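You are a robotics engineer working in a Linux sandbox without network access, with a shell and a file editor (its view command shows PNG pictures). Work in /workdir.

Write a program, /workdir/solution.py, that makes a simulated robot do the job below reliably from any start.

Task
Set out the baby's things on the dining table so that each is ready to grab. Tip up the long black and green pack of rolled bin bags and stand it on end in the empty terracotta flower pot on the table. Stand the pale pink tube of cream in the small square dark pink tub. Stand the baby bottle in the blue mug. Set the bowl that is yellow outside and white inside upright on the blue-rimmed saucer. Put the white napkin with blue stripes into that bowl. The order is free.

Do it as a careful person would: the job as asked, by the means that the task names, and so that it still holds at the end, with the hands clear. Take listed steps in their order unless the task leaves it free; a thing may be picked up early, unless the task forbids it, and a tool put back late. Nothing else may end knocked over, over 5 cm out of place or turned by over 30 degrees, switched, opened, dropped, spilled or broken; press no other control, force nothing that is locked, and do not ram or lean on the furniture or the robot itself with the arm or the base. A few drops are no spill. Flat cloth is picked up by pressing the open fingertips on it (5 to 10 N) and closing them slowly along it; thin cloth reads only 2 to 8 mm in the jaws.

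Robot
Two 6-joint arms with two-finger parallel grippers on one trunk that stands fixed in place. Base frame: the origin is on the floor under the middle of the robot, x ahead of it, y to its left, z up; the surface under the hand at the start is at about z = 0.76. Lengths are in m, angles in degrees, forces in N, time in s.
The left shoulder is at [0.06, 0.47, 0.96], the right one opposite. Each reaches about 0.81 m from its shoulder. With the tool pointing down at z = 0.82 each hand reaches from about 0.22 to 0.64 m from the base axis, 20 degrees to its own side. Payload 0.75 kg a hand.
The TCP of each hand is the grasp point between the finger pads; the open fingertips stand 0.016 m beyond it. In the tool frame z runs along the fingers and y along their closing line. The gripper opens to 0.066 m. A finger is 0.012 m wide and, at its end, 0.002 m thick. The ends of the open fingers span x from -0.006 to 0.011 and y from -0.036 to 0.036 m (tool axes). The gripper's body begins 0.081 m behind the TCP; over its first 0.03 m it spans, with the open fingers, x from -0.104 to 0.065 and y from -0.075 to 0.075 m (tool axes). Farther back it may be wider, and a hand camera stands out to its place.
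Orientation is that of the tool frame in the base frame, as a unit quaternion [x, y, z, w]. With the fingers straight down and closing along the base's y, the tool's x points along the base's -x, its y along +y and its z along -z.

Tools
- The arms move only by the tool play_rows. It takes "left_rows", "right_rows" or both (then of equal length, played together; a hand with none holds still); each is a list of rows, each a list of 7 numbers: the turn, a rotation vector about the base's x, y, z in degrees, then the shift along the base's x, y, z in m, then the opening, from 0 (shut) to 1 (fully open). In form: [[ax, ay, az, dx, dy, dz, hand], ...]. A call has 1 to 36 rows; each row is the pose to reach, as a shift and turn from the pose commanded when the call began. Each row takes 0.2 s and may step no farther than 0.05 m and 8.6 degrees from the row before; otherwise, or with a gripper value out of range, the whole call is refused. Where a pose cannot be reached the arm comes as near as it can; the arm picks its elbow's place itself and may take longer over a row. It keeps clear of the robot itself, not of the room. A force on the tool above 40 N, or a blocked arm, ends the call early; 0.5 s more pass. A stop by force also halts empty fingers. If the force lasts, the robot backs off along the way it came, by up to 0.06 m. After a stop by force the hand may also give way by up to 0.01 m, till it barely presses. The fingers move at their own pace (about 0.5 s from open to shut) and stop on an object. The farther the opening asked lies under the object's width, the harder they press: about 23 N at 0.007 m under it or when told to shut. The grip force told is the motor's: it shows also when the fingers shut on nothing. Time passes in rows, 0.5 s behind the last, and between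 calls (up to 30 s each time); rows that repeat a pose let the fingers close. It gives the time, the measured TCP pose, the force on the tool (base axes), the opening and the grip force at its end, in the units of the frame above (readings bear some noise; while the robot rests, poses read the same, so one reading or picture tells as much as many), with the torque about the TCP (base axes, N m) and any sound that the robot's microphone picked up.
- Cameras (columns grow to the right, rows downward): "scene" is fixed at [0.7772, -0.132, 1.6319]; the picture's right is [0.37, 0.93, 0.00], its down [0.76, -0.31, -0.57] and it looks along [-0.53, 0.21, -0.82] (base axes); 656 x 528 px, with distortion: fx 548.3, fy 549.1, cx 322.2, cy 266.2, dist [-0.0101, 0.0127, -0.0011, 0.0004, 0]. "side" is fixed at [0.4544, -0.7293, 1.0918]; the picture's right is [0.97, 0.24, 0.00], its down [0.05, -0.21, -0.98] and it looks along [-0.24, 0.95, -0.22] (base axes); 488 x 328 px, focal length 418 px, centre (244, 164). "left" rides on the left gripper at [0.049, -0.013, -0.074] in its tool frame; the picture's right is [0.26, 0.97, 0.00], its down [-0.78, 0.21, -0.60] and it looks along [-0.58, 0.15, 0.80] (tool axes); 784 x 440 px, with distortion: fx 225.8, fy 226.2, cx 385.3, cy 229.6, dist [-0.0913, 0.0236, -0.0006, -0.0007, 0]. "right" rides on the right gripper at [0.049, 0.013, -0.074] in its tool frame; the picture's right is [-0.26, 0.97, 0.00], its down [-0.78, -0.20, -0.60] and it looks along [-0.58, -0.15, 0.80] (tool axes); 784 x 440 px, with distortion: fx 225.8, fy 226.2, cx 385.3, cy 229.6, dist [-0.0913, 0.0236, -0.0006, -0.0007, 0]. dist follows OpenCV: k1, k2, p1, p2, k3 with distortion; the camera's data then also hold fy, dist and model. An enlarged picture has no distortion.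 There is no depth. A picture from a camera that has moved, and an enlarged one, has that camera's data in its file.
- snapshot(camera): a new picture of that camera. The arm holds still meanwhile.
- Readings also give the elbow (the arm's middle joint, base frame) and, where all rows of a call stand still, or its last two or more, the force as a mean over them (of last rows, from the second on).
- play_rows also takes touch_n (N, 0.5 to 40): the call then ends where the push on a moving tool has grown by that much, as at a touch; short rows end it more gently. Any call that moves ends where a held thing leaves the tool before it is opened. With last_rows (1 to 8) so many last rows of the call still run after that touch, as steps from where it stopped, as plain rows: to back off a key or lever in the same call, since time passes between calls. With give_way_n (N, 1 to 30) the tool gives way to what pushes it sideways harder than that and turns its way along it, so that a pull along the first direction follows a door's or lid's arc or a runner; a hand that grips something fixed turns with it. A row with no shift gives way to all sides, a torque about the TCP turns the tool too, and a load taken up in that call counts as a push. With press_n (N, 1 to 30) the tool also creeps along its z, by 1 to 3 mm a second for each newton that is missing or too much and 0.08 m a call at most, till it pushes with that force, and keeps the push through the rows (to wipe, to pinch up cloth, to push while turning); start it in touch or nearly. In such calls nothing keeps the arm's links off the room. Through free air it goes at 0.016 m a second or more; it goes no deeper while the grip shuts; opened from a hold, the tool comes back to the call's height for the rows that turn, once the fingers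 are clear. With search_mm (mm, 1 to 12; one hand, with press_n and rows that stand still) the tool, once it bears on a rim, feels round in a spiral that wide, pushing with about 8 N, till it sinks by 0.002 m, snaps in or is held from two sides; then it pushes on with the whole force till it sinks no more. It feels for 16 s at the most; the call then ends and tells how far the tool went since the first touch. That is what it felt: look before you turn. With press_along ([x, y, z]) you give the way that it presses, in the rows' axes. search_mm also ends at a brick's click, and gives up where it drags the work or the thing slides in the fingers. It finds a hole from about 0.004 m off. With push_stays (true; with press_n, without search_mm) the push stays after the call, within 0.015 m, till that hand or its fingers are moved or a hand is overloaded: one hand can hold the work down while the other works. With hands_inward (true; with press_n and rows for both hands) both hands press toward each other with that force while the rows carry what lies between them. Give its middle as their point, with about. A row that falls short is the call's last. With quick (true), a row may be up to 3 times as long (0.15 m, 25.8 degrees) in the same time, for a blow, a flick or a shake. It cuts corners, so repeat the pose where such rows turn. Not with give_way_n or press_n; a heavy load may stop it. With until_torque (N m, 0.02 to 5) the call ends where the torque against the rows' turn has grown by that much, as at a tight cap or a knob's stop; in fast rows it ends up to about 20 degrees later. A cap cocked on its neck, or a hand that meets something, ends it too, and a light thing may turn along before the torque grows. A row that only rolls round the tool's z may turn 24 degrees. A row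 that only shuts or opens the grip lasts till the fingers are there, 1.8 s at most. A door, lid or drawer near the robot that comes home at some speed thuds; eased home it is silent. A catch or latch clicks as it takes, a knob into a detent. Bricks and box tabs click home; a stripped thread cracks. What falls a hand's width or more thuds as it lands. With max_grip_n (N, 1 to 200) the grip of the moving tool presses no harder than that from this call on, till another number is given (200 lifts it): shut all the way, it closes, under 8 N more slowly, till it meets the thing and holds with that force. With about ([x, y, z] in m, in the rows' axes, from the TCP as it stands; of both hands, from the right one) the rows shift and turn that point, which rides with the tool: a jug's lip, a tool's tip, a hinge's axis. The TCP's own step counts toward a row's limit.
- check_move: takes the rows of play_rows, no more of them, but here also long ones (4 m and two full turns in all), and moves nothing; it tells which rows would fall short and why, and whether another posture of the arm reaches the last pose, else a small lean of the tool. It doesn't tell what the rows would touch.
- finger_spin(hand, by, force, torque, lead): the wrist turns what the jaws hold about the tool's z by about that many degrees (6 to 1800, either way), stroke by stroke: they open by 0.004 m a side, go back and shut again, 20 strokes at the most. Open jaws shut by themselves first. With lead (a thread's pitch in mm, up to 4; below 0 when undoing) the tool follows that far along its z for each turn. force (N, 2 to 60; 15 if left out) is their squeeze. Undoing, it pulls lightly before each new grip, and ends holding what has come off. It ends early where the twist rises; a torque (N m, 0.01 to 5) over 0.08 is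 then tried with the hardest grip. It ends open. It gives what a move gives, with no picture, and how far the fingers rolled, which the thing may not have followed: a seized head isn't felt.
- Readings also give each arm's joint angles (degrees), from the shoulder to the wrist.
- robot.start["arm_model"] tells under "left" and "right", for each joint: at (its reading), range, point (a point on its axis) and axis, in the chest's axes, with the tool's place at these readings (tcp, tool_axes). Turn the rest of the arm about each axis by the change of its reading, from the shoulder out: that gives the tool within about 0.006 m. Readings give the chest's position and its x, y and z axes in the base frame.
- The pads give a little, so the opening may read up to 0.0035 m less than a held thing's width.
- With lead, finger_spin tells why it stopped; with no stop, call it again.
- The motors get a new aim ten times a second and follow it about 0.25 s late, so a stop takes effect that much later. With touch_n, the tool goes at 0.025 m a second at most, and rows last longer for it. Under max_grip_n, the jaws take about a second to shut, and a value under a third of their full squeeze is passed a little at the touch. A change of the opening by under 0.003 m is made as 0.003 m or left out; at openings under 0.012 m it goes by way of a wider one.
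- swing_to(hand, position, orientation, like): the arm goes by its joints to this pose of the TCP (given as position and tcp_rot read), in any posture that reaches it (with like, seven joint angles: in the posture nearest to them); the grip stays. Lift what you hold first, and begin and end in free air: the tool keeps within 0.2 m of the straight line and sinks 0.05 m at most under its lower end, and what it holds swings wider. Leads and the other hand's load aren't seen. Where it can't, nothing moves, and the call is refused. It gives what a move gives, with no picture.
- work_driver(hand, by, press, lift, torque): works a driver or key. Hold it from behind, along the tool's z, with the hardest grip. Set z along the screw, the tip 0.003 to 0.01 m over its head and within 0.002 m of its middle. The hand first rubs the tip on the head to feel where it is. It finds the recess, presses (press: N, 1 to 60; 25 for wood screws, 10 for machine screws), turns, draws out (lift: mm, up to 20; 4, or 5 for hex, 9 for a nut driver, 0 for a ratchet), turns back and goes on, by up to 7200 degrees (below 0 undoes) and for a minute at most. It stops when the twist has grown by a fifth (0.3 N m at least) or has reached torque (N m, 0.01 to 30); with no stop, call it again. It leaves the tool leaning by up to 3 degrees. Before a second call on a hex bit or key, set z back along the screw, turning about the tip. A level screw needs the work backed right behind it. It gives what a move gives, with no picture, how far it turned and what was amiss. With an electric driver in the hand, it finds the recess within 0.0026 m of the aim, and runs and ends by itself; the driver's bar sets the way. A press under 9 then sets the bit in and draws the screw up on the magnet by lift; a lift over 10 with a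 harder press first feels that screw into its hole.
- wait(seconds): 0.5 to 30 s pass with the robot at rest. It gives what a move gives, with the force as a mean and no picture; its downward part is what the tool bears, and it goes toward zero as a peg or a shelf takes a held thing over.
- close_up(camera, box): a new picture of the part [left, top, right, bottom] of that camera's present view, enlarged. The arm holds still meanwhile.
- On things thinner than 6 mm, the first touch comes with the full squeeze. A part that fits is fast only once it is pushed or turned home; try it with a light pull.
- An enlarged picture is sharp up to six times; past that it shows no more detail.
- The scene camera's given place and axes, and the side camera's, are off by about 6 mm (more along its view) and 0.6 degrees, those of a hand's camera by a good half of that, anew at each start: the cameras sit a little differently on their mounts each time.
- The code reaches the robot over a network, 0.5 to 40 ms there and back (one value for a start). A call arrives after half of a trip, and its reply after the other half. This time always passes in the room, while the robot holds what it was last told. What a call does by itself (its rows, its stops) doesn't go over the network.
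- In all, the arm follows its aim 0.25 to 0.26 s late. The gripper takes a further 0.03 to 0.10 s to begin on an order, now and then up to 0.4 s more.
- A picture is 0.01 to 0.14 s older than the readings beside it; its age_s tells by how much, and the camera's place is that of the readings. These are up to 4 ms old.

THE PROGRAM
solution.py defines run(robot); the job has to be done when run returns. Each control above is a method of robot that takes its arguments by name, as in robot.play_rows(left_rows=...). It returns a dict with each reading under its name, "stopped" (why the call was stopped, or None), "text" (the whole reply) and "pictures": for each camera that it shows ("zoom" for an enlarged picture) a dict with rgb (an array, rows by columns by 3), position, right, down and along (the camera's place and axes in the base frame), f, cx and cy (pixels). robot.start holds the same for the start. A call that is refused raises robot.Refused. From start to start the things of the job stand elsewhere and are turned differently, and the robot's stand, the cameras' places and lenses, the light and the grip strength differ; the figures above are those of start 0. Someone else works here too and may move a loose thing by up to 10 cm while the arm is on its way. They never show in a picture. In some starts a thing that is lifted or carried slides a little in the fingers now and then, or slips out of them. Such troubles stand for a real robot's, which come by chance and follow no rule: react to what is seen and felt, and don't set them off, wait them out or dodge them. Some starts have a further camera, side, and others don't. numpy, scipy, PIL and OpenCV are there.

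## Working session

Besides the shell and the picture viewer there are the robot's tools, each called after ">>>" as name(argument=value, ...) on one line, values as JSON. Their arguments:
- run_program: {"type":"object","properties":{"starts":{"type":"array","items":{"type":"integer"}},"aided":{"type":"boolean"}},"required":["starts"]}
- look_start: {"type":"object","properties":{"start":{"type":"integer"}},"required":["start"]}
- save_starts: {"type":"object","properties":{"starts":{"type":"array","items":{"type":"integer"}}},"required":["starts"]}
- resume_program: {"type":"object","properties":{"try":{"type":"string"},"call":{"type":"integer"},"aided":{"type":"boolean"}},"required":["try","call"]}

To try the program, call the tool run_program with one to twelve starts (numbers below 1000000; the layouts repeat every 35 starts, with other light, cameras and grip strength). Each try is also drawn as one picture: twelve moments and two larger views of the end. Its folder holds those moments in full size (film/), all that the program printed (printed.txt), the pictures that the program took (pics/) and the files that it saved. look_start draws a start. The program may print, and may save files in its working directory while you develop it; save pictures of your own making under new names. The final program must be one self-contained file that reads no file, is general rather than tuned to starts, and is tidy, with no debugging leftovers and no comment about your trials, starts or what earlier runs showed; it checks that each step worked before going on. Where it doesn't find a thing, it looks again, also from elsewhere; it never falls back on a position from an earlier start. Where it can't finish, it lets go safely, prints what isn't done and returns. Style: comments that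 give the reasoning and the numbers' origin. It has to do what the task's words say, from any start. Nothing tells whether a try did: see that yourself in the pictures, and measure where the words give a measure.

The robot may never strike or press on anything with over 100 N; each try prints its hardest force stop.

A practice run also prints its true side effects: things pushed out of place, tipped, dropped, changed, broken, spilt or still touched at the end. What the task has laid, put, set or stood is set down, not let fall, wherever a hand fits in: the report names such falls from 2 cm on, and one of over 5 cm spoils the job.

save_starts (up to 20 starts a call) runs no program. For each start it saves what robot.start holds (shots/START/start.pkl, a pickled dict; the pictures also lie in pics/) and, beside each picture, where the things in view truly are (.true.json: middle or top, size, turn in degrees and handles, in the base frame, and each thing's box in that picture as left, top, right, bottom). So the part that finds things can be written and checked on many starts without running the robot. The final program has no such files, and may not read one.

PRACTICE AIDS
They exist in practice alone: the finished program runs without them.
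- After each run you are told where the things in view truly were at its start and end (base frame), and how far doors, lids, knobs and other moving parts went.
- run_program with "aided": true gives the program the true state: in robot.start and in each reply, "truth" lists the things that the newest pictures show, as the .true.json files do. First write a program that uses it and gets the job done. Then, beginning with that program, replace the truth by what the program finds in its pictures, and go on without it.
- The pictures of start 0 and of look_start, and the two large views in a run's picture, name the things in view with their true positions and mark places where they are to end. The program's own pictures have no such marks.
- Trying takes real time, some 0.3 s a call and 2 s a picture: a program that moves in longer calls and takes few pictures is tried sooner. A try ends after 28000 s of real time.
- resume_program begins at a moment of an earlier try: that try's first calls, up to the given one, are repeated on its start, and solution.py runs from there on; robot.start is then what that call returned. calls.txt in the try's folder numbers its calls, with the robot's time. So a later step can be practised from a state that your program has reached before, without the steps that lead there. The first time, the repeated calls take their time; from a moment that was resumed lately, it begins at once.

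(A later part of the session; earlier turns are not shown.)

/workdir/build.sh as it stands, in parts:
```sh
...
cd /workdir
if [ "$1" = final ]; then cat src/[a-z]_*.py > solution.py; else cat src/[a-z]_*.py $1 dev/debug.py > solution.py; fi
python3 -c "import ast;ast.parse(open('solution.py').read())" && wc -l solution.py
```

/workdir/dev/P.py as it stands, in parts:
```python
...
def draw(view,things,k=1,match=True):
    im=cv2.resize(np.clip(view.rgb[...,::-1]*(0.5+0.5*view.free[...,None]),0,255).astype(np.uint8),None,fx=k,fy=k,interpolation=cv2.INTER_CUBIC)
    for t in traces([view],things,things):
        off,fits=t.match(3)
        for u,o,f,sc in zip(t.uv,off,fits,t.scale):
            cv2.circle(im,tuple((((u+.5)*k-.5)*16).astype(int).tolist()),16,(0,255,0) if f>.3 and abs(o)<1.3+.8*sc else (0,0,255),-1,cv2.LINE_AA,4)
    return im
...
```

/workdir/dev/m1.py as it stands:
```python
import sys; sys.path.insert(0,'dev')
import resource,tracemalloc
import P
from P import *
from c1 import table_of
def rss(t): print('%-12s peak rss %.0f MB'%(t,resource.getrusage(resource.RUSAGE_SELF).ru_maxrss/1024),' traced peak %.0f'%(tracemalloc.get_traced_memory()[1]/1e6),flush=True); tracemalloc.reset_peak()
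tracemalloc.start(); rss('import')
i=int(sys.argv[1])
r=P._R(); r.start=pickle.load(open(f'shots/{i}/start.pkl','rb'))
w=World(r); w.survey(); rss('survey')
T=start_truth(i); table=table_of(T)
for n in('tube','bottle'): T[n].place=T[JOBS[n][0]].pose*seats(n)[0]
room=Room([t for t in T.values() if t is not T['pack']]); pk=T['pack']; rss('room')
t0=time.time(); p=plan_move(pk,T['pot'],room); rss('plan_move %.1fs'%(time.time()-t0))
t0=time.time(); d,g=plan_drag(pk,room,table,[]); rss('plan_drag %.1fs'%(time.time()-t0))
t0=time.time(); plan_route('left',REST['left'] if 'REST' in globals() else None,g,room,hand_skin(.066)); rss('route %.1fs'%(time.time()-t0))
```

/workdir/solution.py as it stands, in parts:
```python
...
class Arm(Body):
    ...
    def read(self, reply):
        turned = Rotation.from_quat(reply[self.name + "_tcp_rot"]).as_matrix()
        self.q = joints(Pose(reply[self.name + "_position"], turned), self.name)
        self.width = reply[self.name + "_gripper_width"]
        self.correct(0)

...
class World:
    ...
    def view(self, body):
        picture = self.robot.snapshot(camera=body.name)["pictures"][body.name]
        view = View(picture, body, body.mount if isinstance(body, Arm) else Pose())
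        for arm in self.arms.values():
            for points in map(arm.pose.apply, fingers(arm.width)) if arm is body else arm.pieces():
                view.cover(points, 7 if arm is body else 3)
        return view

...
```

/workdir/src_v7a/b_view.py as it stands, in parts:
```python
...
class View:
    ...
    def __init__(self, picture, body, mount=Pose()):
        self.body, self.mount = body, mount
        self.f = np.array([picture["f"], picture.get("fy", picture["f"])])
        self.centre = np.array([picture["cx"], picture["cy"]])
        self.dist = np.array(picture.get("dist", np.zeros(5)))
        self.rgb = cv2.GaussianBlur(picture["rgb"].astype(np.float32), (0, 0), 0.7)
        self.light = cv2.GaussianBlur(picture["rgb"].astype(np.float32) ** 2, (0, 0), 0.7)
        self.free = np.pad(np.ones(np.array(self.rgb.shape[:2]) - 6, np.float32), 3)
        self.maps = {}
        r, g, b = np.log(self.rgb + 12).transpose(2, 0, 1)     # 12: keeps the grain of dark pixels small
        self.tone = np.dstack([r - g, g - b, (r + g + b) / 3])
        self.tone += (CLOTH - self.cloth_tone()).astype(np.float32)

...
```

```bash
cd /workdir && python3 - <<'E'
p='src/b_view.py'; s=open(p).read()
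old=s[s.index('        self.rgb = cv2.GaussianBlur'):s.index('        self.tone = np.dstack')]
new='''        rgb = picture["rgb"].astype(np.float32)
        self.light = cv2.GaussianBlur(rgb ** 2, (0, 0), 0.7)
        self.free = np.pad(np.ones(np.array(rgb.shape[:2]) - 6, np.float32), 3)
        self.maps = {}
        r, g, b = np.log(cv2.GaussianBlur(rgb, (0, 0), 0.7) + 12).transpose(2, 0, 1)    # 12: keeps the grain of dark pixels small
'''
open(p,'w').write(s.replace(old,new))
for p in('dev/debug.py','dev/P.py'):
    s=open(p).read(); open(p,'w').write(s.replace('view.rgb','np.sqrt(view.light)'))
E
./build.sh final && md5sum solution.py && grep -n "\.rgb" solution.py; python3 -m pyflakes solution.py 2>&1 | head; OMP_NUM_THREADS=1 python3 dev/m1.py 5; sed -n '/^PINCHES/,/^def within_reach/p' solution.py
(while true; do echo $(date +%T) $(free -m | awk '/Mem/{print $3}') $(ps -u agent -o rss= | sort -n | tail -1); sleep 5; done > /tmp/mem.log 2>&1 & echo $! > /tmp/mem.pid)
```

```text
1656 solution.py
d6c2c6406ad42da7617eea7bcb941272  solution.py
python3.13: No module named pyflakes
import       peak rss 87 MB  traced peak 0
survey       peak rss 206 MB  traced peak 112
room         peak rss 206 MB  traced peak 106
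plan_move 3.7s peak rss 210 MB  traced peak 116
plan_drag 12.3s peak rss 239 MB  traced peak 132
route 1.0s   peak rss 239 MB  traced peak 101
PINCHES = {"pack": ([60, 75, 90], [0.105, 0.125, 0.145], [0.008, 0.012]),
           "bottle": ([60, 90, 120], [0.015, 0.04, 0.07, 0.124], [0.004, 0.012]),
           "tube": ([60, 90, 120], [0.015, 0.055, 0.095], [0.012])}
NUDGE = 0.016           # a third of the 5 cm by which a thing may end out of place


def plan_drag(thing, room, table, failed=()):
    """Close to the base plate or to other things there is no room to take a lying thing and tip it up.
    A shallow, slanting pinch anywhere along it is enough to draw it out. Returns that pinch and where to take it."""
    name, best = thing.name, Plan()
    around, flip, tilt, height, back = grid(np.arange(-40, 41, 5), [0, 180], *PINCHES[name])
    pinches = grip_poses(height, around, tilt, flip).backed(back)
    cost = (around / (10 if name == "tube" else 30)) ** 2 + 200 * back + 20 * abs(height - HEIGHT[name] / 2)
    choices = pinches, pinches, cost, np.full(len(back), WIDEST if name == "bottle" else 0.06)
    for side, footing, width, these, cost in taking_costs(thing, room, choices, failed):
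        if cost[0] < best.cost:
            best = Plan(cost[0], side, width, thing.pose.inv() * footing, pinches[these[0]])
    if best.cost > TOO_TIGHT:
        return Plan(), None
    pinch, body = best.grasp(thing), thing.pose.apply(SKINS[name])
    yaw, dx, dy = grid([-40, -20, -10, 0, 10, 20, 40], np.arange(-0.07, 0.071, 0.01), np.arange(-0.08, 0.081, 0.02))
    goals = Pose(pinch.p + np.c_[dx, dy, 0 * dx], turn("z", yaw) @ pinch.R)
    body = pinch.local(body[body[:, 2] > TABLE + 0.012])
    ways = [pinch.stepped(share * pinch.step_to(goals)) for share in (0.25, 0.5, 0.75, 1)]
    moving = np.max([room.cost(best.side, poses, hand_skin(0.05)) for poses in ways], 0)
    leaving = room.visit_cost(best.side, goals, best.width, LIFT)
    clear = np.min([room.clearance(poses, body) for poses in ways], 0)
    cost = 30 * np.hypot(dx, dy) + abs(yaw) / 20 + moving + leaving + unease(np.maximum(clear, 0.002))
    cost += overhang(table, goals.apply(pinch.local(middle(thing))[None])[:, 0])
    # The hand must touch nothing. The thing may nudge a neighbour, but that costs as much as finding no room at all.
    nudge = min(room.clearance(pinch, body), 0.002) - clear
    cost += (nudge > 0.001) * (TOO_TIGHT + 2000 * nudge)
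    allowed = np.flatnonzero((np.maximum(moving, leaving) < TOO_TIGHT) & (nudge < NUDGE))
    if not len(allowed):
        return Plan(), None
    few, choices = allowed[np.argsort(cost[allowed])[:50]], grips(name, True)
    drawn = [Body(goals[k] * pinch.inv() * thing.pose, name) for k in few]
    later = [min(costs[0] for *_, costs in taking_costs(each, room, choices)) for each in drawn]
    return best, goals[few[np.argmin(cost[few] + 2 * np.array(later))]]


def within_reach(poses, side, stretch=STRETCH):
```

>>> run_program(starts=[176,211,180,194,193,196,202,204,207,146,147,148])

```text
start 176: the program ran to its end; ended at 328 s after 234 calls; force stops 0; side effects: none; picture: runs/041_start176/film.png
truly, at the start (base frame, m): roll of bin bags middle [0.229, 0.16, 0.786], turned -90.0 degrees; flower pot top [0.341, 0.191, 0.767], turned -94.0 degrees; hand cream tube middle [0.23, 0.024, 0.815], turned 100.0 degrees; pink caddy top [0.342, 0.036, 0.764], turned -15.0 degrees; baby bottle middle [0.272, -0.13, 0.842], turned 141.0 degrees; tea mug top [0.37, -0.1, 0.765], turned -90.0 degrees; breakfast bowl middle [0.527, 0.008, 0.793], turned 138.0 degrees; saucer middle [0.261, 0.387, 0.769], turned -5.0 degrees; napkin middle [0.431, 0.421, 0.762], its own corners [[0.347, 0.47, 0.76], [0.347, 0.47, 0.761], [0.346, 0.469, 0.761], [0.347, 0.47, 0.761]], 28% lying open; tea mug middle [0.37, -0.114, 0.805], turned -90.0 degrees; sponge caddy middle [0.342, 0.036, 0.792], turned -15.0 degrees; flower pot middle [0.341, 0.191, 0.814], turned -94.0 degrees; tissue middle [0.375, 0.545, 0.837], its own corners [[0.286, 0.588, 0.828], [0.296, 0.481, 0.837], [0.465, 0.503, 0.828], [0.455, 0.608, 0.836]], 84% lying open; tissue box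 middle [0.375, 0.545, 0.794], turned -90.0 degrees; charm magnet middle [0.34, 0.694, 1.023], turned 0.0 degrees; charm magnet middle [0.275, 0.694, 1.042], turned 0.0 degrees
truly, at the end (base frame, m): roll of bin bags middle [0.354, 0.172, 0.861], turned -67.0 degrees; flower pot top [0.341, 0.191, 0.767], turned -93.0 degrees; hand cream tube middle [0.345, 0.032, 0.819], turned 106.0 degrees; pink caddy top [0.342, 0.036, 0.764], turned -15.0 degrees; baby bottle middle [0.371, -0.099, 0.854], turned 123.0 degrees; tea mug top [0.37, -0.1, 0.765], turned -90.0 degrees; breakfast bowl middle [0.262, 0.387, 0.8], turned 3.0 degrees; saucer middle [0.261, 0.387, 0.769], turned -5.0 degrees; napkin middle [0.252, 0.383, 0.791], its own corners [[0.217, 0.361, 0.799], [0.268, 0.365, 0.778], [0.214, 0.35, 0.835], [0.22, 0.34, 0.843]], 10% lying open; flower pot middle [0.341, 0.191, 0.814], turned -93.0 degrees; charm magnet middle [0.22, 0.694, 1.023], turned 0.0 degrees; tissue middle [0.375, 0.545, 0.837], its own corners [[0.286, 0.588, 0.828], [0.296, 0.481, 0.837], [0.465, 0.503, 0.828], [0.455, 0.608, 0.836]], 84% lying open; charm magnet middle [0.275, 0.694, 1.042], turned 0.0 degrees; tissue box middle [0.375, 0.545, 0.794], turned -90.0 degrees; tea mug middle [0.37, -0.114, 0.805], turned -90.0 degrees; charm magnet middle [0.34, 0.694, 1.023], turned 0.0 degrees
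All five things are set out.

start 211: the program ran to its end; ended at 343 s after 243 calls; force stops 0; side effects: none; picture: runs/041_start211/film.png
truly, at the start (base frame, m): roll of bin bags middle [0.229, 0.16, 0.786], turned -90.0 degrees; flower pot top [0.341, 0.191, 0.767], turned -93.0 degrees; hand cream tube middle [0.23, 0.024, 0.815], turned 100.0 degrees; pink caddy top [0.342, 0.036, 0.764], turned -15.0 degrees; baby bottle middle [0.272, -0.13, 0.842], turned 141.0 degrees; tea mug top [0.37, -0.1, 0.765], turned -90.0 degrees; breakfast bowl middle [0.527, 0.008, 0.793], turned 138.0 degrees; saucer middle [0.261, 0.387, 0.769], turned -5.0 degrees; napkin middle [0.431, 0.421, 0.762], its own corners [[0.347, 0.47, 0.76], [0.347, 0.47, 0.761], [0.346, 0.469, 0.761], [0.347, 0.47, 0.761]], 28% lying open; tea mug middle [0.37, -0.114, 0.805], turned -90.0 degrees; sponge caddy middle [0.342, 0.036, 0.792], turned -15.0 degrees; flower pot middle [0.341, 0.191, 0.814], turned -93.0 degrees
truly, at the end (base frame, m): roll of bin bags middle [0.358, 0.208, 0.86], turned 61.0 degrees; flower pot top [0.341, 0.191, 0.767], turned -94.0 degrees; hand cream tube middle [0.343, 0.017, 0.819], turned 137.0 degrees; pink caddy top [0.342, 0.036, 0.764], turned -15.0 degrees; baby bottle middle [0.371, -0.099, 0.854], turned 119.0 degrees; tea mug top [0.37, -0.1, 0.765], turned -89.0 degrees; breakfast bowl middle [0.261, 0.387, 0.8], turned 7.0 degrees; saucer middle [0.261, 0.387, 0.769], turned -5.0 degrees; napkin middle [0.258, 0.393, 0.79], its own corners [[0.257, 0.439, 0.804], [0.237, 0.395, 0.774], [0.273, 0.437, 0.8], [0.268, 0.428, 0.793]], 11% lying open; flower pot middle [0.341, 0.191, 0.814], turned -94.0 degrees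; tissue middle [0.375, 0.545, 0.837], its own corners [[0.286, 0.588, 0.828], [0.296, 0.481, 0.837], [0.464, 0.503, 0.828], [0.454, 0.608, 0.836]], 84% lying open; charm magnet middle [0.22, 0.694, 1.023], turned 0.0 degrees; charm magnet middle [0.275, 0.694, 1.042], turned 0.0 degrees; tea mug middle [0.37, -0.114, 0.805], turned -89.0 degrees; tissue box middle [0.375, 0.545, 0.794], turned -90.0 degrees; charm magnet middle [0.34, 0.694, 1.023], turned 0.0 degrees
All five things are set out.

start 180: the program ran to its end; ended at 309 s after 220 calls; force stops 0; side effects: none; picture: runs/041_start180/film.png
truly, at the start (base frame, m): roll of bin bags middle [0.229, 0.11, 0.786], turned -90.0 degrees; flower pot top [0.34, 0.109, 0.767], turned -176.0 degrees; hand cream tube middle [0.239, -0.038, 0.815], turned 117.0 degrees; pink caddy top [0.338, -0.013, 0.764], turned -92.0 degrees; baby bottle middle [0.299, -0.157, 0.842], turned -176.0 degrees; tea mug top [0.402, -0.168, 0.765], turned -100.0 degrees; breakfast bowl middle [0.512, 0.034, 0.793], turned 2.0 degrees; saucer middle [0.27, 0.3, 0.769], turned -90.0 degrees; napkin middle [0.431, 0.371, 0.762], its own corners [[0.347, 0.42, 0.76], [0.347, 0.42, 0.761], [0.346, 0.419, 0.761], [0.347, 0.42, 0.761]], 28% lying open; tea mug middle [0.399, -0.182, 0.805], turned -100.0 degrees; sponge caddy middle [0.338, -0.013, 0.792], turned -92.0 degrees; flower pot middle [0.34, 0.109, 0.814], turned -176.0 degrees; tissue middle [0.375, 0.495, 0.837], its own corners [[0.286, 0.538, 0.828], [0.296, 0.431, 0.837], [0.464, 0.453, 0.828], [0.454, 0.558, 0.836]], 84% lying open; charm magnet middle [0.275, 0.644, 1.042], turned 0.0 degrees; tissue box middle [0.375, 0.495, 0.794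], turned -90.0 degrees; charm magnet middle [0.34, 0.644, 1.023], turned 0.0 degrees
truly, at the end (base frame, m): roll of bin bags middle [0.361, 0.116, 0.861], turned -162.0 degrees; flower pot top [0.34, 0.109, 0.767], turned -176.0 degrees; hand cream tube middle [0.338, -0.011, 0.819], turned 128.0 degrees; pink caddy top [0.338, -0.013, 0.764], turned -92.0 degrees; baby bottle middle [0.403, -0.166, 0.854], turned 168.0 degrees; tea mug top [0.402, -0.168, 0.765], turned -100.0 degrees; breakfast bowl middle [0.27, 0.301, 0.8], turned -84.0 degrees; saucer middle [0.27, 0.3, 0.769], turned -90.0 degrees; napkin middle [0.279, 0.303, 0.793], its own corners [[0.316, 0.312, 0.797], [0.304, 0.33, 0.792], [0.278, 0.358, 0.827], [0.281, 0.358, 0.832]], 11% lying open; charm magnet middle [0.22, 0.644, 1.023], turned 0.0 degrees; charm magnet middle [0.275, 0.644, 1.042], turned 0.0 degrees; tissue middle [0.375, 0.495, 0.837], its own corners [[0.286, 0.538, 0.828], [0.296, 0.431, 0.837], [0.464, 0.453, 0.828], [0.454, 0.558, 0.836]], 84% lying open; charm magnet middle [0.34, 0.644, 1.023], turned 0.0 degrees; flower pot middle [0.34, 0.109, 0.814], turned -176.0 degrees; tissue box middle [0.375, 0.495, 0.794], turned -90.0 degrees; tea mug middle [0.399, -0.182, 0.805], turned -100.0 degrees
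All five things are set out.

start 194: the program ran to its end; ended at 403 s after 246 calls; force stops 0; side effects: none; picture: runs/041_start194/film.png
truly, at the start (base frame, m): roll of bin bags middle [0.223, 0.094, 0.786], turned 87.0 degrees; flower pot top [0.376, 0.171, 0.767], turned -94.0 degrees; hand cream tube middle [0.304, -0.045, 0.815], turned 4.0 degrees; pink caddy top [0.359, 0.032, 0.764], turned -111.0 degrees; baby bottle middle [0.231, -0.136, 0.842], turned -30.0 degrees; tea mug top [0.422, -0.112, 0.765], turned 10.0 degrees; breakfast bowl middle [0.538, 0.138, 0.793], turned -107.0 degrees; saucer middle [0.257, 0.349, 0.769], turned 176.0 degrees; napkin middle [0.431, 0.421, 0.762], its own corners [[0.347, 0.47, 0.76], [0.347, 0.47, 0.761], [0.346, 0.469, 0.761], [0.347, 0.47, 0.761]], 28% lying open; flower pot middle [0.376, 0.171, 0.814], turned -94.0 degrees; sponge caddy middle [0.359, 0.032, 0.792], turned -111.0 degrees; tea mug middle [0.436, -0.11, 0.805], turned 10.0 degrees; tissue middle [0.375, 0.545, 0.837], its own corners [[0.286, 0.588, 0.828], [0.296, 0.481, 0.837], [0.465, 0.503, 0.828], [0.455, 0.608, 0.836]], 84% lying open; tissue box middle [0.375, 0.545, 0.794], turned -90.0 degrees; pompom toy middle [0.584, 0.441, 0.79]; charm magnet middle [0.34, 0.694, 1.023], turned 0.0 degrees
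truly, at the end (base frame, m): roll of bin bags middle [0.36, 0.153, 0.86], turned 51.0 degrees; hand cream tube middle [0.358, 0.032, 0.819], turned 59.0 degrees; pink caddy top [0.359, 0.032, 0.764], turned -111.0 degrees; baby bottle middle [0.425, -0.111, 0.854], turned -34.0 degrees; tea mug top [0.422, -0.112, 0.765], turned 10.0 degrees; breakfast bowl middle [0.258, 0.349, 0.8], turned 154.0 degrees; saucer middle [0.257, 0.349, 0.769], turned 176.0 degrees; napkin middle [0.262, 0.349, 0.79], its own corners [[0.299, 0.368, 0.793], [0.298, 0.383, 0.802], [0.298, 0.372, 0.797], [0.276, 0.395, 0.832]], 11% lying open; flower pot middle [0.376, 0.171, 0.814], turned -94.0 degrees; tissue middle [0.375, 0.545, 0.837], its own corners [[0.286, 0.588, 0.828], [0.296, 0.481, 0.837], [0.465, 0.503, 0.828], [0.455, 0.608, 0.836]], 84% lying open; charm magnet middle [0.22, 0.694, 1.023], turned 0.0 degrees; charm magnet middle [0.275, 0.694, 1.042], turned 0.0 degrees; tissue box middle [0.375, 0.545, 0.794], turned -90.0 degrees; charm magnet middle [0.34, 0.694, 1.023], turned 0.0 degrees; tea mug middle [0.436, -0.11, 0.805], turned 10.0 degrees; sponge caddy middle [0.359, 0.032, 0.792], turned -111.0 degrees
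All five things are set out.

start 193: the program ran to its end; ended at 411 s after 302 calls; force stops 0; side effects: none; picture: runs/041_start193/film.png
truly, at the start (base frame, m): roll of bin bags middle [0.229, 0.11, 0.786], turned -90.0 degrees; flower pot top [0.348, 0.131, 0.767], turned -76.0 degrees; hand cream tube middle [0.317, -0.134, 0.815], turned 13.0 degrees; pink caddy top [0.371, -0.024, 0.764], turned 102.0 degrees; baby bottle middle [0.243, -0.116, 0.842], turned 106.0 degrees; tea mug top [0.507, -0.142, 0.765], turned 62.0 degrees; breakfast bowl middle [0.572, 0.136, 0.793], turned 90.0 degrees; saucer middle [0.253, 0.29, 0.769], turned -86.0 degrees; napkin middle [0.431, 0.371, 0.762], its own corners [[0.347, 0.42, 0.76], [0.347, 0.42, 0.761], [0.346, 0.419, 0.761], [0.347, 0.42, 0.761]], 28% lying open; sponge caddy middle [0.371, -0.024, 0.792], turned 102.0 degrees; flower pot middle [0.348, 0.131, 0.814], turned -76.0 degrees; tissue middle [0.375, 0.495, 0.837], its own corners [[0.286, 0.538, 0.828], [0.296, 0.431, 0.837], [0.464, 0.453, 0.828], [0.454, 0.558, 0.836]], 84% lying open; tea mug middle [0.514, -0.129, 0.805], turned 62.0 degrees; tissue box middle [0.375, 0.495, 0.794], turned -90.0 degrees; charm magnet middle [0.34, 0.644, 1.023], turned 0.0 degrees; charm magnet middle [0.275, 0.644, 1.042], turned 0.0 degrees
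truly, at the end (base frame, m): roll of bin bags middle [0.361, 0.126, 0.861], turned -64.0 degrees; hand cream tube middle [0.373, -0.022, 0.819], turned -68.0 degrees; pink caddy top [0.371, -0.024, 0.764], turned 102.0 degrees; baby bottle middle [0.508, -0.141, 0.854], turned 86.0 degrees; tea mug top [0.507, -0.142, 0.765], turned 62.0 degrees; breakfast bowl middle [0.253, 0.289, 0.8], turned 22.0 degrees; saucer middle [0.253, 0.29, 0.769], turned -86.0 degrees; napkin middle [0.257, 0.293, 0.79], its own corners [[0.294, 0.301, 0.79], [0.27, 0.305, 0.774], [0.289, 0.325, 0.806], [0.279, 0.336, 0.825]], 12% lying open; charm magnet middle [0.22, 0.644, 1.023], turned 0.0 degrees; charm magnet middle [0.275, 0.644, 1.042], turned 0.0 degrees; tissue middle [0.375, 0.495, 0.837], its own corners [[0.286, 0.538, 0.828], [0.296, 0.431, 0.837], [0.464, 0.453, 0.828], [0.454, 0.558, 0.836]], 84% lying open; flower pot middle [0.349, 0.145, 0.814], turned -86.0 degrees; charm magnet middle [0.34, 0.644, 1.023], turned 0.0 degrees; tissue box middle [0.375, 0.495, 0.794], turned -90.0 degrees; tea towel middle [0.238, 0.706, 1.124], its own corners [[0.139, 0.643, 1.121], [0.146, 0.643, 1.123], [0.144, 0.645, 1.123], [0.143, 0.656, 1.126]], 27% lying open; charm magnet middle [0.42, 0.644, 1.017], turned 0.0 degrees
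Trouble: stopped in row 6 (left hand): the held thing left the tool; the commanded pose is now the measured one
All five things are set out.

start 196: the program ran to its end; ended at 325 s after 229 calls; force stops 0; side effects: none; picture: runs/041_start196/film.png
truly, at the start (base frame, m): roll of bin bags middle [0.229, 0.16, 0.786], turned -90.0 degrees; flower pot top [0.37, 0.197, 0.767], turned 80.0 degrees; hand cream tube middle [0.242, -0.003, 0.815], turned -162.0 degrees; pink caddy top [0.347, 0.052, 0.764], turned -32.0 degrees; baby bottle middle [0.282, -0.082, 0.842], turned -14.0 degrees; tea mug top [0.405, -0.111, 0.765], turned -82.0 degrees; breakfast bowl middle [0.538, 0.127, 0.793], turned 64.0 degrees; saucer middle [0.27, 0.35, 0.769], turned -90.0 degrees; napkin middle [0.431, 0.421, 0.762], its own corners [[0.347, 0.47, 0.76], [0.347, 0.47, 0.761], [0.346, 0.469, 0.761], [0.347, 0.47, 0.761]], 28% lying open; sponge caddy middle [0.347, 0.052, 0.792], turned -32.0 degrees; tea mug middle [0.407, -0.125, 0.805], turned -82.0 degrees; flower pot middle [0.37, 0.197, 0.814], turned 80.0 degrees; tissue middle [0.375, 0.545, 0.837], its own corners [[0.286, 0.588, 0.828], [0.296, 0.481, 0.837], [0.464, 0.503, 0.828], [0.454, 0.608, 0.836]], 84% lying open; tissue box middle [0.375, 0.545, 0.794], turned -90.0 degrees; charm magnet middle [0.34, 0.694, 1.023], turned 0.0 degrees; charm magnet middle [0.275, 0.694, 1.042], turned 0.0 degrees
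truly, at the end (base frame, m): roll of bin bags middle [0.353, 0.18, 0.86], turned 40.0 degrees; flower pot top [0.369, 0.197, 0.767], turned 82.0 degrees; hand cream tube middle [0.347, 0.051, 0.819], turned -143.0 degrees; pink caddy top [0.347, 0.052, 0.764], turned -32.0 degrees; baby bottle middle [0.404, -0.112, 0.854], turned -37.0 degrees; tea mug top [0.405, -0.111, 0.765], turned -82.0 degrees; breakfast bowl middle [0.27, 0.351, 0.8], turned -4.0 degrees; saucer middle [0.27, 0.35, 0.769], turned -90.0 degrees; napkin middle [0.27, 0.357, 0.788], its own corners [[0.272, 0.381, 0.779], [0.301, 0.366, 0.781], [0.284, 0.378, 0.778], [0.27, 0.402, 0.799]], 11% lying open; flower pot middle [0.369, 0.197, 0.814], turned 82.0 degrees; charm magnet middle [0.22, 0.694, 1.023], turned 0.0 degrees; tissue middle [0.375, 0.545, 0.837], its own corners [[0.286, 0.588, 0.828], [0.296, 0.481, 0.837], [0.464, 0.503, 0.828], [0.454, 0.608, 0.836]], 84% lying open; charm magnet middle [0.275, 0.694, 1.042], turned 0.0 degrees; tissue box middle [0.375, 0.545, 0.794], turned -90.0 degrees; charm magnet middle [0.34, 0.694, 1.023], turned 0.0 degrees; tea mug middle [0.407, -0.125, 0.805], turned -82.0 degrees
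All five things are set out.

start 202: the program ran to its end; ended at 349 s after 226 calls; force stops 0; side effects: none; picture: runs/041_start202/film.png
truly, at the start (base frame, m): roll of bin bags middle [0.218, 0.122, 0.786], turned -90.0 degrees; flower pot top [0.372, 0.096, 0.767], turned 104.0 degrees; hand cream tube middle [0.246, -0.065, 0.815], turned 93.0 degrees; pink caddy top [0.34, -0.03, 0.764], turned -90.0 degrees; baby bottle middle [0.247, -0.143, 0.842], turned -172.0 degrees; tea mug top [0.375, -0.135, 0.765], turned -172.0 degrees; breakfast bowl middle [0.551, 0.041, 0.793], turned -59.0 degrees; saucer middle [0.27, 0.3, 0.769], turned -90.0 degrees; napkin middle [0.431, 0.371, 0.762], its own corners [[0.347, 0.42, 0.76], [0.347, 0.42, 0.761], [0.346, 0.419, 0.761], [0.347, 0.42, 0.761]], 28% lying open; tea mug middle [0.361, -0.137, 0.805], turned -172.0 degrees; sponge caddy middle [0.34, -0.03, 0.792], turned -90.0 degrees; flower pot middle [0.372, 0.096, 0.814], turned 104.0 degrees; tissue middle [0.375, 0.495, 0.837], its own corners [[0.286, 0.538, 0.828], [0.296, 0.431, 0.837], [0.464, 0.453, 0.828], [0.455, 0.558, 0.836]], 84% lying open; tissue box middle [0.375, 0.495, 0.794], turned -90.0 degrees; pompom toy middle [0.584, 0.391, 0.79]; charm magnet middle [0.34, 0.644, 1.023], turned 0.0 degrees
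truly, at the end (base frame, m): roll of bin bags middle [0.391, 0.109, 0.861], turned -140.0 degrees; flower pot top [0.373, 0.095, 0.767], turned 105.0 degrees; hand cream tube middle [0.34, -0.033, 0.819], turned 100.0 degrees; pink caddy top [0.34, -0.03, 0.764], turned -90.0 degrees; baby bottle middle [0.375, -0.135, 0.854], turned 179.0 degrees; tea mug top [0.375, -0.135, 0.765], turned -172.0 degrees; breakfast bowl middle [0.274, 0.297, 0.8], turned 173.0 degrees; saucer middle [0.27, 0.3, 0.769], turned -90.0 degrees; napkin middle [0.276, 0.303, 0.79], its own corners [[0.289, 0.343, 0.796], [0.309, 0.322, 0.79], [0.291, 0.353, 0.828], [0.278, 0.357, 0.831]], 12% lying open; charm magnet middle [0.22, 0.644, 1.023], turned 0.0 degrees; charm magnet middle [0.275, 0.644, 1.042], turned 0.0 degrees; tissue middle [0.375, 0.495, 0.837], its own corners [[0.286, 0.538, 0.828], [0.296, 0.431, 0.837], [0.464, 0.453, 0.828], [0.455, 0.558, 0.836]], 84% lying open; charm magnet middle [0.34, 0.644, 1.023], turned 0.0 degrees; tea mug middle [0.361, -0.137, 0.805], turned -172.0 degrees; tissue box middle [0.375, 0.495, 0.794], turned -90.0 degrees; flower pot middle [0.373, 0.095, 0.814], turned 105.0 degrees
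All five things are set out.

start 204: the program ran to its end; ended at 304 s after 231 calls; force stops 0; side effects: none; picture: runs/041_start204/film.png
truly, at the start (base frame, m): roll of bin bags middle [0.229, 0.16, 0.786], turned -90.0 degrees; flower pot top [0.351, 0.183, 0.767], turned 80.0 degrees; hand cream tube middle [0.25, -0.028, 0.815], turned 22.0 degrees; pink caddy top [0.347, 0.013, 0.764], turned 116.0 degrees; baby bottle middle [0.262, -0.146, 0.842], turned -87.0 degrees; tea mug top [0.517, -0.09, 0.765], turned -3.0 degrees; breakfast bowl middle [0.555, 0.112, 0.793], turned 84.0 degrees; saucer middle [0.27, 0.35, 0.769], turned -90.0 degrees; napkin middle [0.431, 0.421, 0.762], its own corners [[0.347, 0.47, 0.76], [0.347, 0.47, 0.761], [0.346, 0.469, 0.761], [0.347, 0.47, 0.761]], 28% lying open; sponge caddy middle [0.347, 0.013, 0.792], turned 116.0 degrees; tea mug middle [0.531, -0.091, 0.805], turned -3.0 degrees; flower pot middle [0.351, 0.183, 0.814], turned 80.0 degrees; tissue middle [0.375, 0.545, 0.837], its own corners [[0.286, 0.588, 0.828], [0.296, 0.481, 0.837], [0.465, 0.503, 0.828], [0.455, 0.608, 0.836]], 84% lying open; tissue box middle [0.375, 0.545, 0.794], turned -90.0 degrees; charm magnet middle [0.275, 0.694, 1.042], turned 0.0 degrees; charm magnet middle [0.34, 0.694, 1.023], turned 0.0 degrees
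truly, at the end (base frame, m): roll of bin bags middle [0.343, 0.162, 0.861], turned -133.0 degrees; hand cream tube middle [0.348, 0.011, 0.819], turned 45.0 degrees; pink caddy top [0.347, 0.013, 0.764], turned 116.0 degrees; baby bottle middle [0.518, -0.09, 0.854], turned -114.0 degrees; tea mug top [0.517, -0.09, 0.765], turned -3.0 degrees; breakfast bowl middle [0.269, 0.351, 0.8], turned -6.0 degrees; saucer middle [0.27, 0.35, 0.769], turned -90.0 degrees; napkin middle [0.267, 0.358, 0.794], its own corners [[0.288, 0.377, 0.774], [0.296, 0.355, 0.775], [0.317, 0.385, 0.831], [0.306, 0.403, 0.841]], 11% lying open; flower pot middle [0.352, 0.182, 0.814], turned 78.0 degrees; tissue middle [0.375, 0.545, 0.837], its own corners [[0.286, 0.588, 0.828], [0.296, 0.481, 0.837], [0.465, 0.503, 0.828], [0.455, 0.608, 0.836]], 84% lying open; charm magnet middle [0.22, 0.694, 1.023], turned 0.0 degrees; charm magnet middle [0.275, 0.694, 1.042], turned 0.0 degrees; tissue box middle [0.375, 0.545, 0.794], turned -90.0 degrees; charm magnet middle [0.34, 0.694, 1.023], turned 0.0 degrees; sponge caddy middle [0.347, 0.013, 0.792], turned 116.0 degrees; tea towel middle [0.238, 0.756, 1.124], its own corners [[0.139, 0.693, 1.121], [0.146, 0.693, 1.123], [0.144, 0.695, 1.123], [0.143, 0.706, 1.126]], 27% lying open
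All five things are set out.

start 207: the program ran to its end; ended at 339 s after 246 calls; force stops 0; side effects: none; picture: runs/041_start207/film.png
truly, at the start (base frame, m): roll of bin bags middle [0.221, 0.173, 0.786], turned -87.0 degrees; flower pot top [0.473, 0.262, 0.767], turned -30.0 degrees; hand cream tube middle [0.337, -0.064, 0.815], turned -151.0 degrees; pink caddy top [0.371, 0.075, 0.764], turned -123.0 degrees; baby bottle middle [0.249, -0.154, 0.842], turned 36.0 degrees; tea mug top [0.507, -0.078, 0.765], turned -49.0 degrees; breakfast bowl middle [0.51, 0.096, 0.793], turned -93.0 degrees; saucer middle [0.27, 0.35, 0.769], turned -90.0 degrees; napkin middle [0.431, 0.421, 0.762], its own corners [[0.347, 0.47, 0.76], [0.347, 0.47, 0.761], [0.346, 0.469, 0.761], [0.347, 0.47, 0.761]], 28% lying open; sponge caddy middle [0.371, 0.075, 0.792], turned -123.0 degrees; tea mug middle [0.516, -0.089, 0.805], turned -49.0 degrees; flower pot middle [0.473, 0.262, 0.814], turned -30.0 degrees; tissue middle [0.375, 0.545, 0.837], its own corners [[0.286, 0.588, 0.828], [0.296, 0.481, 0.837], [0.464, 0.503, 0.828], [0.454, 0.608, 0.836]], 84% lying open; tissue box middle [0.375, 0.545, 0.794], turned -90.0 degrees; charm magnet middle [0.34, 0.694, 1.023], turned 0.0 degrees; pompom toy middle [0.584, 0.441, 0.79]
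truly, at the end (base frame, m): roll of bin bags middle [0.477, 0.285, 0.86], turned 89.0 degrees; flower pot top [0.473, 0.262, 0.767], turned -30.0 degrees; hand cream tube middle [0.372, 0.075, 0.819], turned -146.0 degrees; pink caddy top [0.371, 0.075, 0.764], turned -123.0 degrees; baby bottle middle [0.506, -0.078, 0.854], turned 85.0 degrees; tea mug top [0.506, -0.077, 0.765], turned -50.0 degrees; breakfast bowl middle [0.265, 0.349, 0.8], turned 33.0 degrees; saucer middle [0.27, 0.35, 0.769], turned -90.0 degrees; napkin middle [0.259, 0.345, 0.786], its own corners [[0.267, 0.376, 0.774], [0.271, 0.358, 0.774], [0.206, 0.346, 0.84], [0.299, 0.371, 0.789]], 11% lying open; charm magnet middle [0.22, 0.694, 1.023], turned 0.0 degrees; tissue middle [0.375, 0.545, 0.837], its own corners [[0.286, 0.588, 0.828], [0.296, 0.481, 0.837], [0.464, 0.503, 0.828], [0.454, 0.608, 0.836]], 84% lying open; charm magnet middle [0.275, 0.694, 1.042], turned 0.0 degrees; flower pot middle [0.473, 0.262, 0.814], turned -30.0 degrees; tissue box middle [0.375, 0.545, 0.794], turned -90.0 degrees; charm magnet middle [0.34, 0.694, 1.023], turned 0.0 degrees; sponge caddy middle [0.371, 0.075, 0.792], turned -123.0 degrees
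Trouble: the napkin is not in the fingers
All five things are set out.

start 146: the program ran to its end; ended at 291 s after 218 calls; force stops 0; side effects: none; picture: runs/041_start146/film.png
truly, at the start (base frame, m): roll of bin bags middle [0.279, 0.11, 0.786], turned -90.0 degrees; flower pot top [0.416, 0.131, 0.767], turned -87.0 degrees; hand cream tube middle [0.305, -0.034, 0.815], turned 120.0 degrees; pink caddy top [0.477, -0.037, 0.764], turned -170.0 degrees; baby bottle middle [0.287, -0.196, 0.842], turned -52.0 degrees; tea mug top [0.444, -0.201, 0.765], turned 162.0 degrees; breakfast bowl middle [0.596, 0.107, 0.793], turned 83.0 degrees; saucer middle [0.32, 0.3, 0.769], turned -90.0 degrees; napkin middle [0.481, 0.371, 0.762], its own corners [[0.397, 0.42, 0.76], [0.397, 0.42, 0.761], [0.396, 0.419, 0.761], [0.397, 0.42, 0.761]], 28% lying open; tea mug middle [0.43, -0.197, 0.805], turned 162.0 degrees; flower pot middle [0.416, 0.131, 0.814], turned -87.0 degrees; sponge caddy middle [0.477, -0.037, 0.792], turned -170.0 degrees; tissue middle [0.425, 0.495, 0.837], its own corners [[0.336, 0.538, 0.828], [0.346, 0.431, 0.837], [0.514, 0.453, 0.828], [0.504, 0.558, 0.836]], 84% lying open; tissue box middle [0.425, 0.495, 0.794], turned -90.0 degrees
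truly, at the end (base frame, m): roll of bin bags middle [0.432, 0.114, 0.861], turned -62.0 degrees; flower pot top [0.416, 0.131, 0.767], turned -87.0 degrees; hand cream tube middle [0.48, -0.033, 0.819], turned 77.0 degrees; pink caddy top [0.477, -0.037, 0.764], turned -170.0 degrees; baby bottle middle [0.444, -0.201, 0.854], turned -81.0 degrees; tea mug top [0.444, -0.201, 0.765], turned 162.0 degrees; breakfast bowl middle [0.319, 0.3, 0.8], turned 28.0 degrees; saucer middle [0.32, 0.3, 0.769], turned -90.0 degrees; napkin middle [0.318, 0.309, 0.791], its own corners [[0.327, 0.352, 0.8], [0.345, 0.325, 0.784], [0.31, 0.358, 0.83], [0.306, 0.357, 0.833]], 11% lying open; charm magnet middle [0.27, 0.644, 1.023], turned 0.0 degrees; charm magnet middle [0.325, 0.644, 1.042], turned 0.0 degrees; tissue middle [0.425, 0.495, 0.837], its own corners [[0.336, 0.538, 0.828], [0.346, 0.431, 0.837], [0.514, 0.453, 0.828], [0.504, 0.558, 0.836]], 84% lying open; charm magnet middle [0.39, 0.644, 1.023], turned 0.0 degrees; flower pot middle [0.416, 0.131, 0.814], turned -87.0 degrees; tea mug middle [0.43, -0.197, 0.805], turned 162.0 degrees; tea towel middle [0.288, 0.706, 1.124], its own corners [[0.189, 0.643, 1.121], [0.196, 0.643, 1.123], [0.194, 0.645, 1.123], [0.193, 0.656, 1.126]], 27% lying open
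All five things are set out.

start 147: the program ran to its end; ended at 298 s after 217 calls; force stops 0; side effects: none; picture: runs/041_start147/film.png
truly, at the start (base frame, m): roll of bin bags middle [0.229, 0.11, 0.786], turned -90.0 degrees; flower pot top [0.436, 0.173, 0.767], turned 0.0 degrees; hand cream tube middle [0.272, -0.126, 0.815], turned -127.0 degrees; pink caddy top [0.333, -0.014, 0.764], turned -108.0 degrees; baby bottle middle [0.248, -0.2, 0.842], turned 5.0 degrees; tea mug top [0.435, -0.154, 0.765], turned 22.0 degrees; breakfast bowl middle [0.464, -0.006, 0.793], turned -179.0 degrees; saucer middle [0.27, 0.3, 0.769], turned -90.0 degrees; napkin middle [0.431, 0.371, 0.762], its own corners [[0.347, 0.42, 0.76], [0.347, 0.42, 0.761], [0.346, 0.419, 0.761], [0.347, 0.42, 0.761]], 28% lying open; tea mug middle [0.448, -0.149, 0.805], turned 22.0 degrees; sponge caddy middle [0.333, -0.014, 0.792], turned -108.0 degrees; flower pot middle [0.436, 0.173, 0.814], turned 0.0 degrees; tissue middle [0.375, 0.495, 0.837], its own corners [[0.286, 0.538, 0.828], [0.296, 0.431, 0.837], [0.464, 0.453, 0.828], [0.454, 0.558, 0.836]], 84% lying open; tissue box middle [0.375, 0.495, 0.794], turned -90.0 degrees; pompom toy middle [0.584, 0.391, 0.79]; charm magnet middle [0.34, 0.644, 1.023], turned 0.0 degrees
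truly, at the end (base frame, m): roll of bin bags middle [0.422, 0.153, 0.86], turned 38.0 degrees; flower pot top [0.436, 0.173, 0.767], turned 0.0 degrees; hand cream tube middle [0.334, -0.012, 0.819], turned 131.0 degrees; baby bottle middle [0.439, -0.152, 0.854], turned -14.0 degrees; tea mug top [0.435, -0.154, 0.765], turned 22.0 degrees; breakfast bowl middle [0.271, 0.301, 0.8], turned 34.0 degrees; saucer middle [0.27, 0.3, 0.769], turned -90.0 degrees; napkin middle [0.271, 0.301, 0.792], its own corners [[0.275, 0.344, 0.791], [0.247, 0.329, 0.784], [0.279, 0.33, 0.79], [0.289, 0.346, 0.796]], 13% lying open; charm magnet middle [0.22, 0.644, 1.023], turned 0.0 degrees; charm magnet middle [0.275, 0.644, 1.042], turned 0.0 degrees; tissue middle [0.375, 0.495, 0.837], its own corners [[0.286, 0.538, 0.828], [0.296, 0.431, 0.837], [0.464, 0.453, 0.828], [0.454, 0.558, 0.836]], 84% lying open; charm magnet middle [0.34, 0.644, 1.023], turned 0.0 degrees; tissue box middle [0.375, 0.495, 0.794], turned -90.0 degrees; flower pot middle [0.436, 0.173, 0.814], turned 0.0 degrees; tea towel middle [0.238, 0.706, 1.124], its own corners [[0.139, 0.643, 1.121], [0.146, 0.643, 1.123], [0.144, 0.645, 1.123], [0.143, 0.656, 1.126]], 27% lying open; charm magnet middle [0.42, 0.644, 1.017], turned 0.0 degrees
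All five things are set out.

start 148: the program ran to its end; ended at 382 s after 264 calls; force stops 0; side effects: none; picture: runs/041_start148/film.png
truly, at the start (base frame, m): roll of bin bags middle [0.245, 0.161, 0.786], turned 86.0 degrees; flower pot top [0.489, 0.208, 0.767], turned 147.0 degrees; hand cream tube middle [0.266, -0.001, 0.815], turned 158.0 degrees; pink caddy top [0.366, 0.028, 0.764], turned 174.0 degrees; baby bottle middle [0.257, -0.167, 0.842], turned 3.0 degrees; tea mug top [0.398, -0.13, 0.765], turned -82.0 degrees; breakfast bowl middle [0.542, 0.012, 0.793], turned 111.0 degrees; saucer middle [0.27, 0.35, 0.769], turned -90.0 degrees; napkin middle [0.431, 0.421, 0.762], its own corners [[0.347, 0.47, 0.76], [0.347, 0.47, 0.761], [0.346, 0.469, 0.761], [0.347, 0.47, 0.761]], 28% lying open; flower pot middle [0.489, 0.208, 0.814], turned 147.0 degrees; sponge caddy middle [0.366, 0.028, 0.792], turned 174.0 degrees; tea mug middle [0.4, -0.144, 0.805], turned -82.0 degrees; tissue middle [0.375, 0.545, 0.837], its own corners [[0.286, 0.588, 0.828], [0.296, 0.481, 0.837], [0.465, 0.503, 0.828], [0.455, 0.608, 0.836]], 84% lying open; tissue box middle [0.375, 0.545, 0.794], turned -90.0 degrees; pompom toy middle [0.584, 0.441, 0.79]
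truly, at the end (base frame, m): roll of bin bags middle [0.468, 0.198, 0.86], turned -152.0 degrees; flower pot top [0.489, 0.208, 0.767], turned 147.0 degrees; hand cream tube middle [0.369, 0.028, 0.819], turned 157.0 degrees; pink caddy top [0.366, 0.028, 0.764], turned 174.0 degrees; baby bottle middle [0.398, -0.13, 0.854], turned -18.0 degrees; tea mug top [0.398, -0.13, 0.765], turned -81.0 degrees; breakfast bowl middle [0.273, 0.35, 0.8], turned -106.0 degrees; saucer middle [0.27, 0.35, 0.769], turned -90.0 degrees; napkin middle [0.258, 0.346, 0.794], its own corners [[0.291, 0.343, 0.781], [0.267, 0.303, 0.796], [0.301, 0.322, 0.796], [0.285, 0.339, 0.778]], 10% lying open; charm magnet middle [0.22, 0.694, 1.023], turned 0.0 degrees; tissue middle [0.375, 0.545, 0.837], its own corners [[0.286, 0.588, 0.828], [0.296, 0.481, 0.837], [0.465, 0.503, 0.828], [0.455, 0.608, 0.836]], 84% lying open; charm magnet middle [0.275, 0.694, 1.042], turned 0.0 degrees; tissue box middle [0.375, 0.545, 0.794], turned -90.0 degrees; tea mug middle [0.4, -0.145, 0.805], turned -81.0 degrees; charm magnet middle [0.34, 0.694, 1.023], turned 0.0 degrees; flower pot middle [0.489, 0.208, 0.814], turned 147.0 degrees
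All five things are set out.
```

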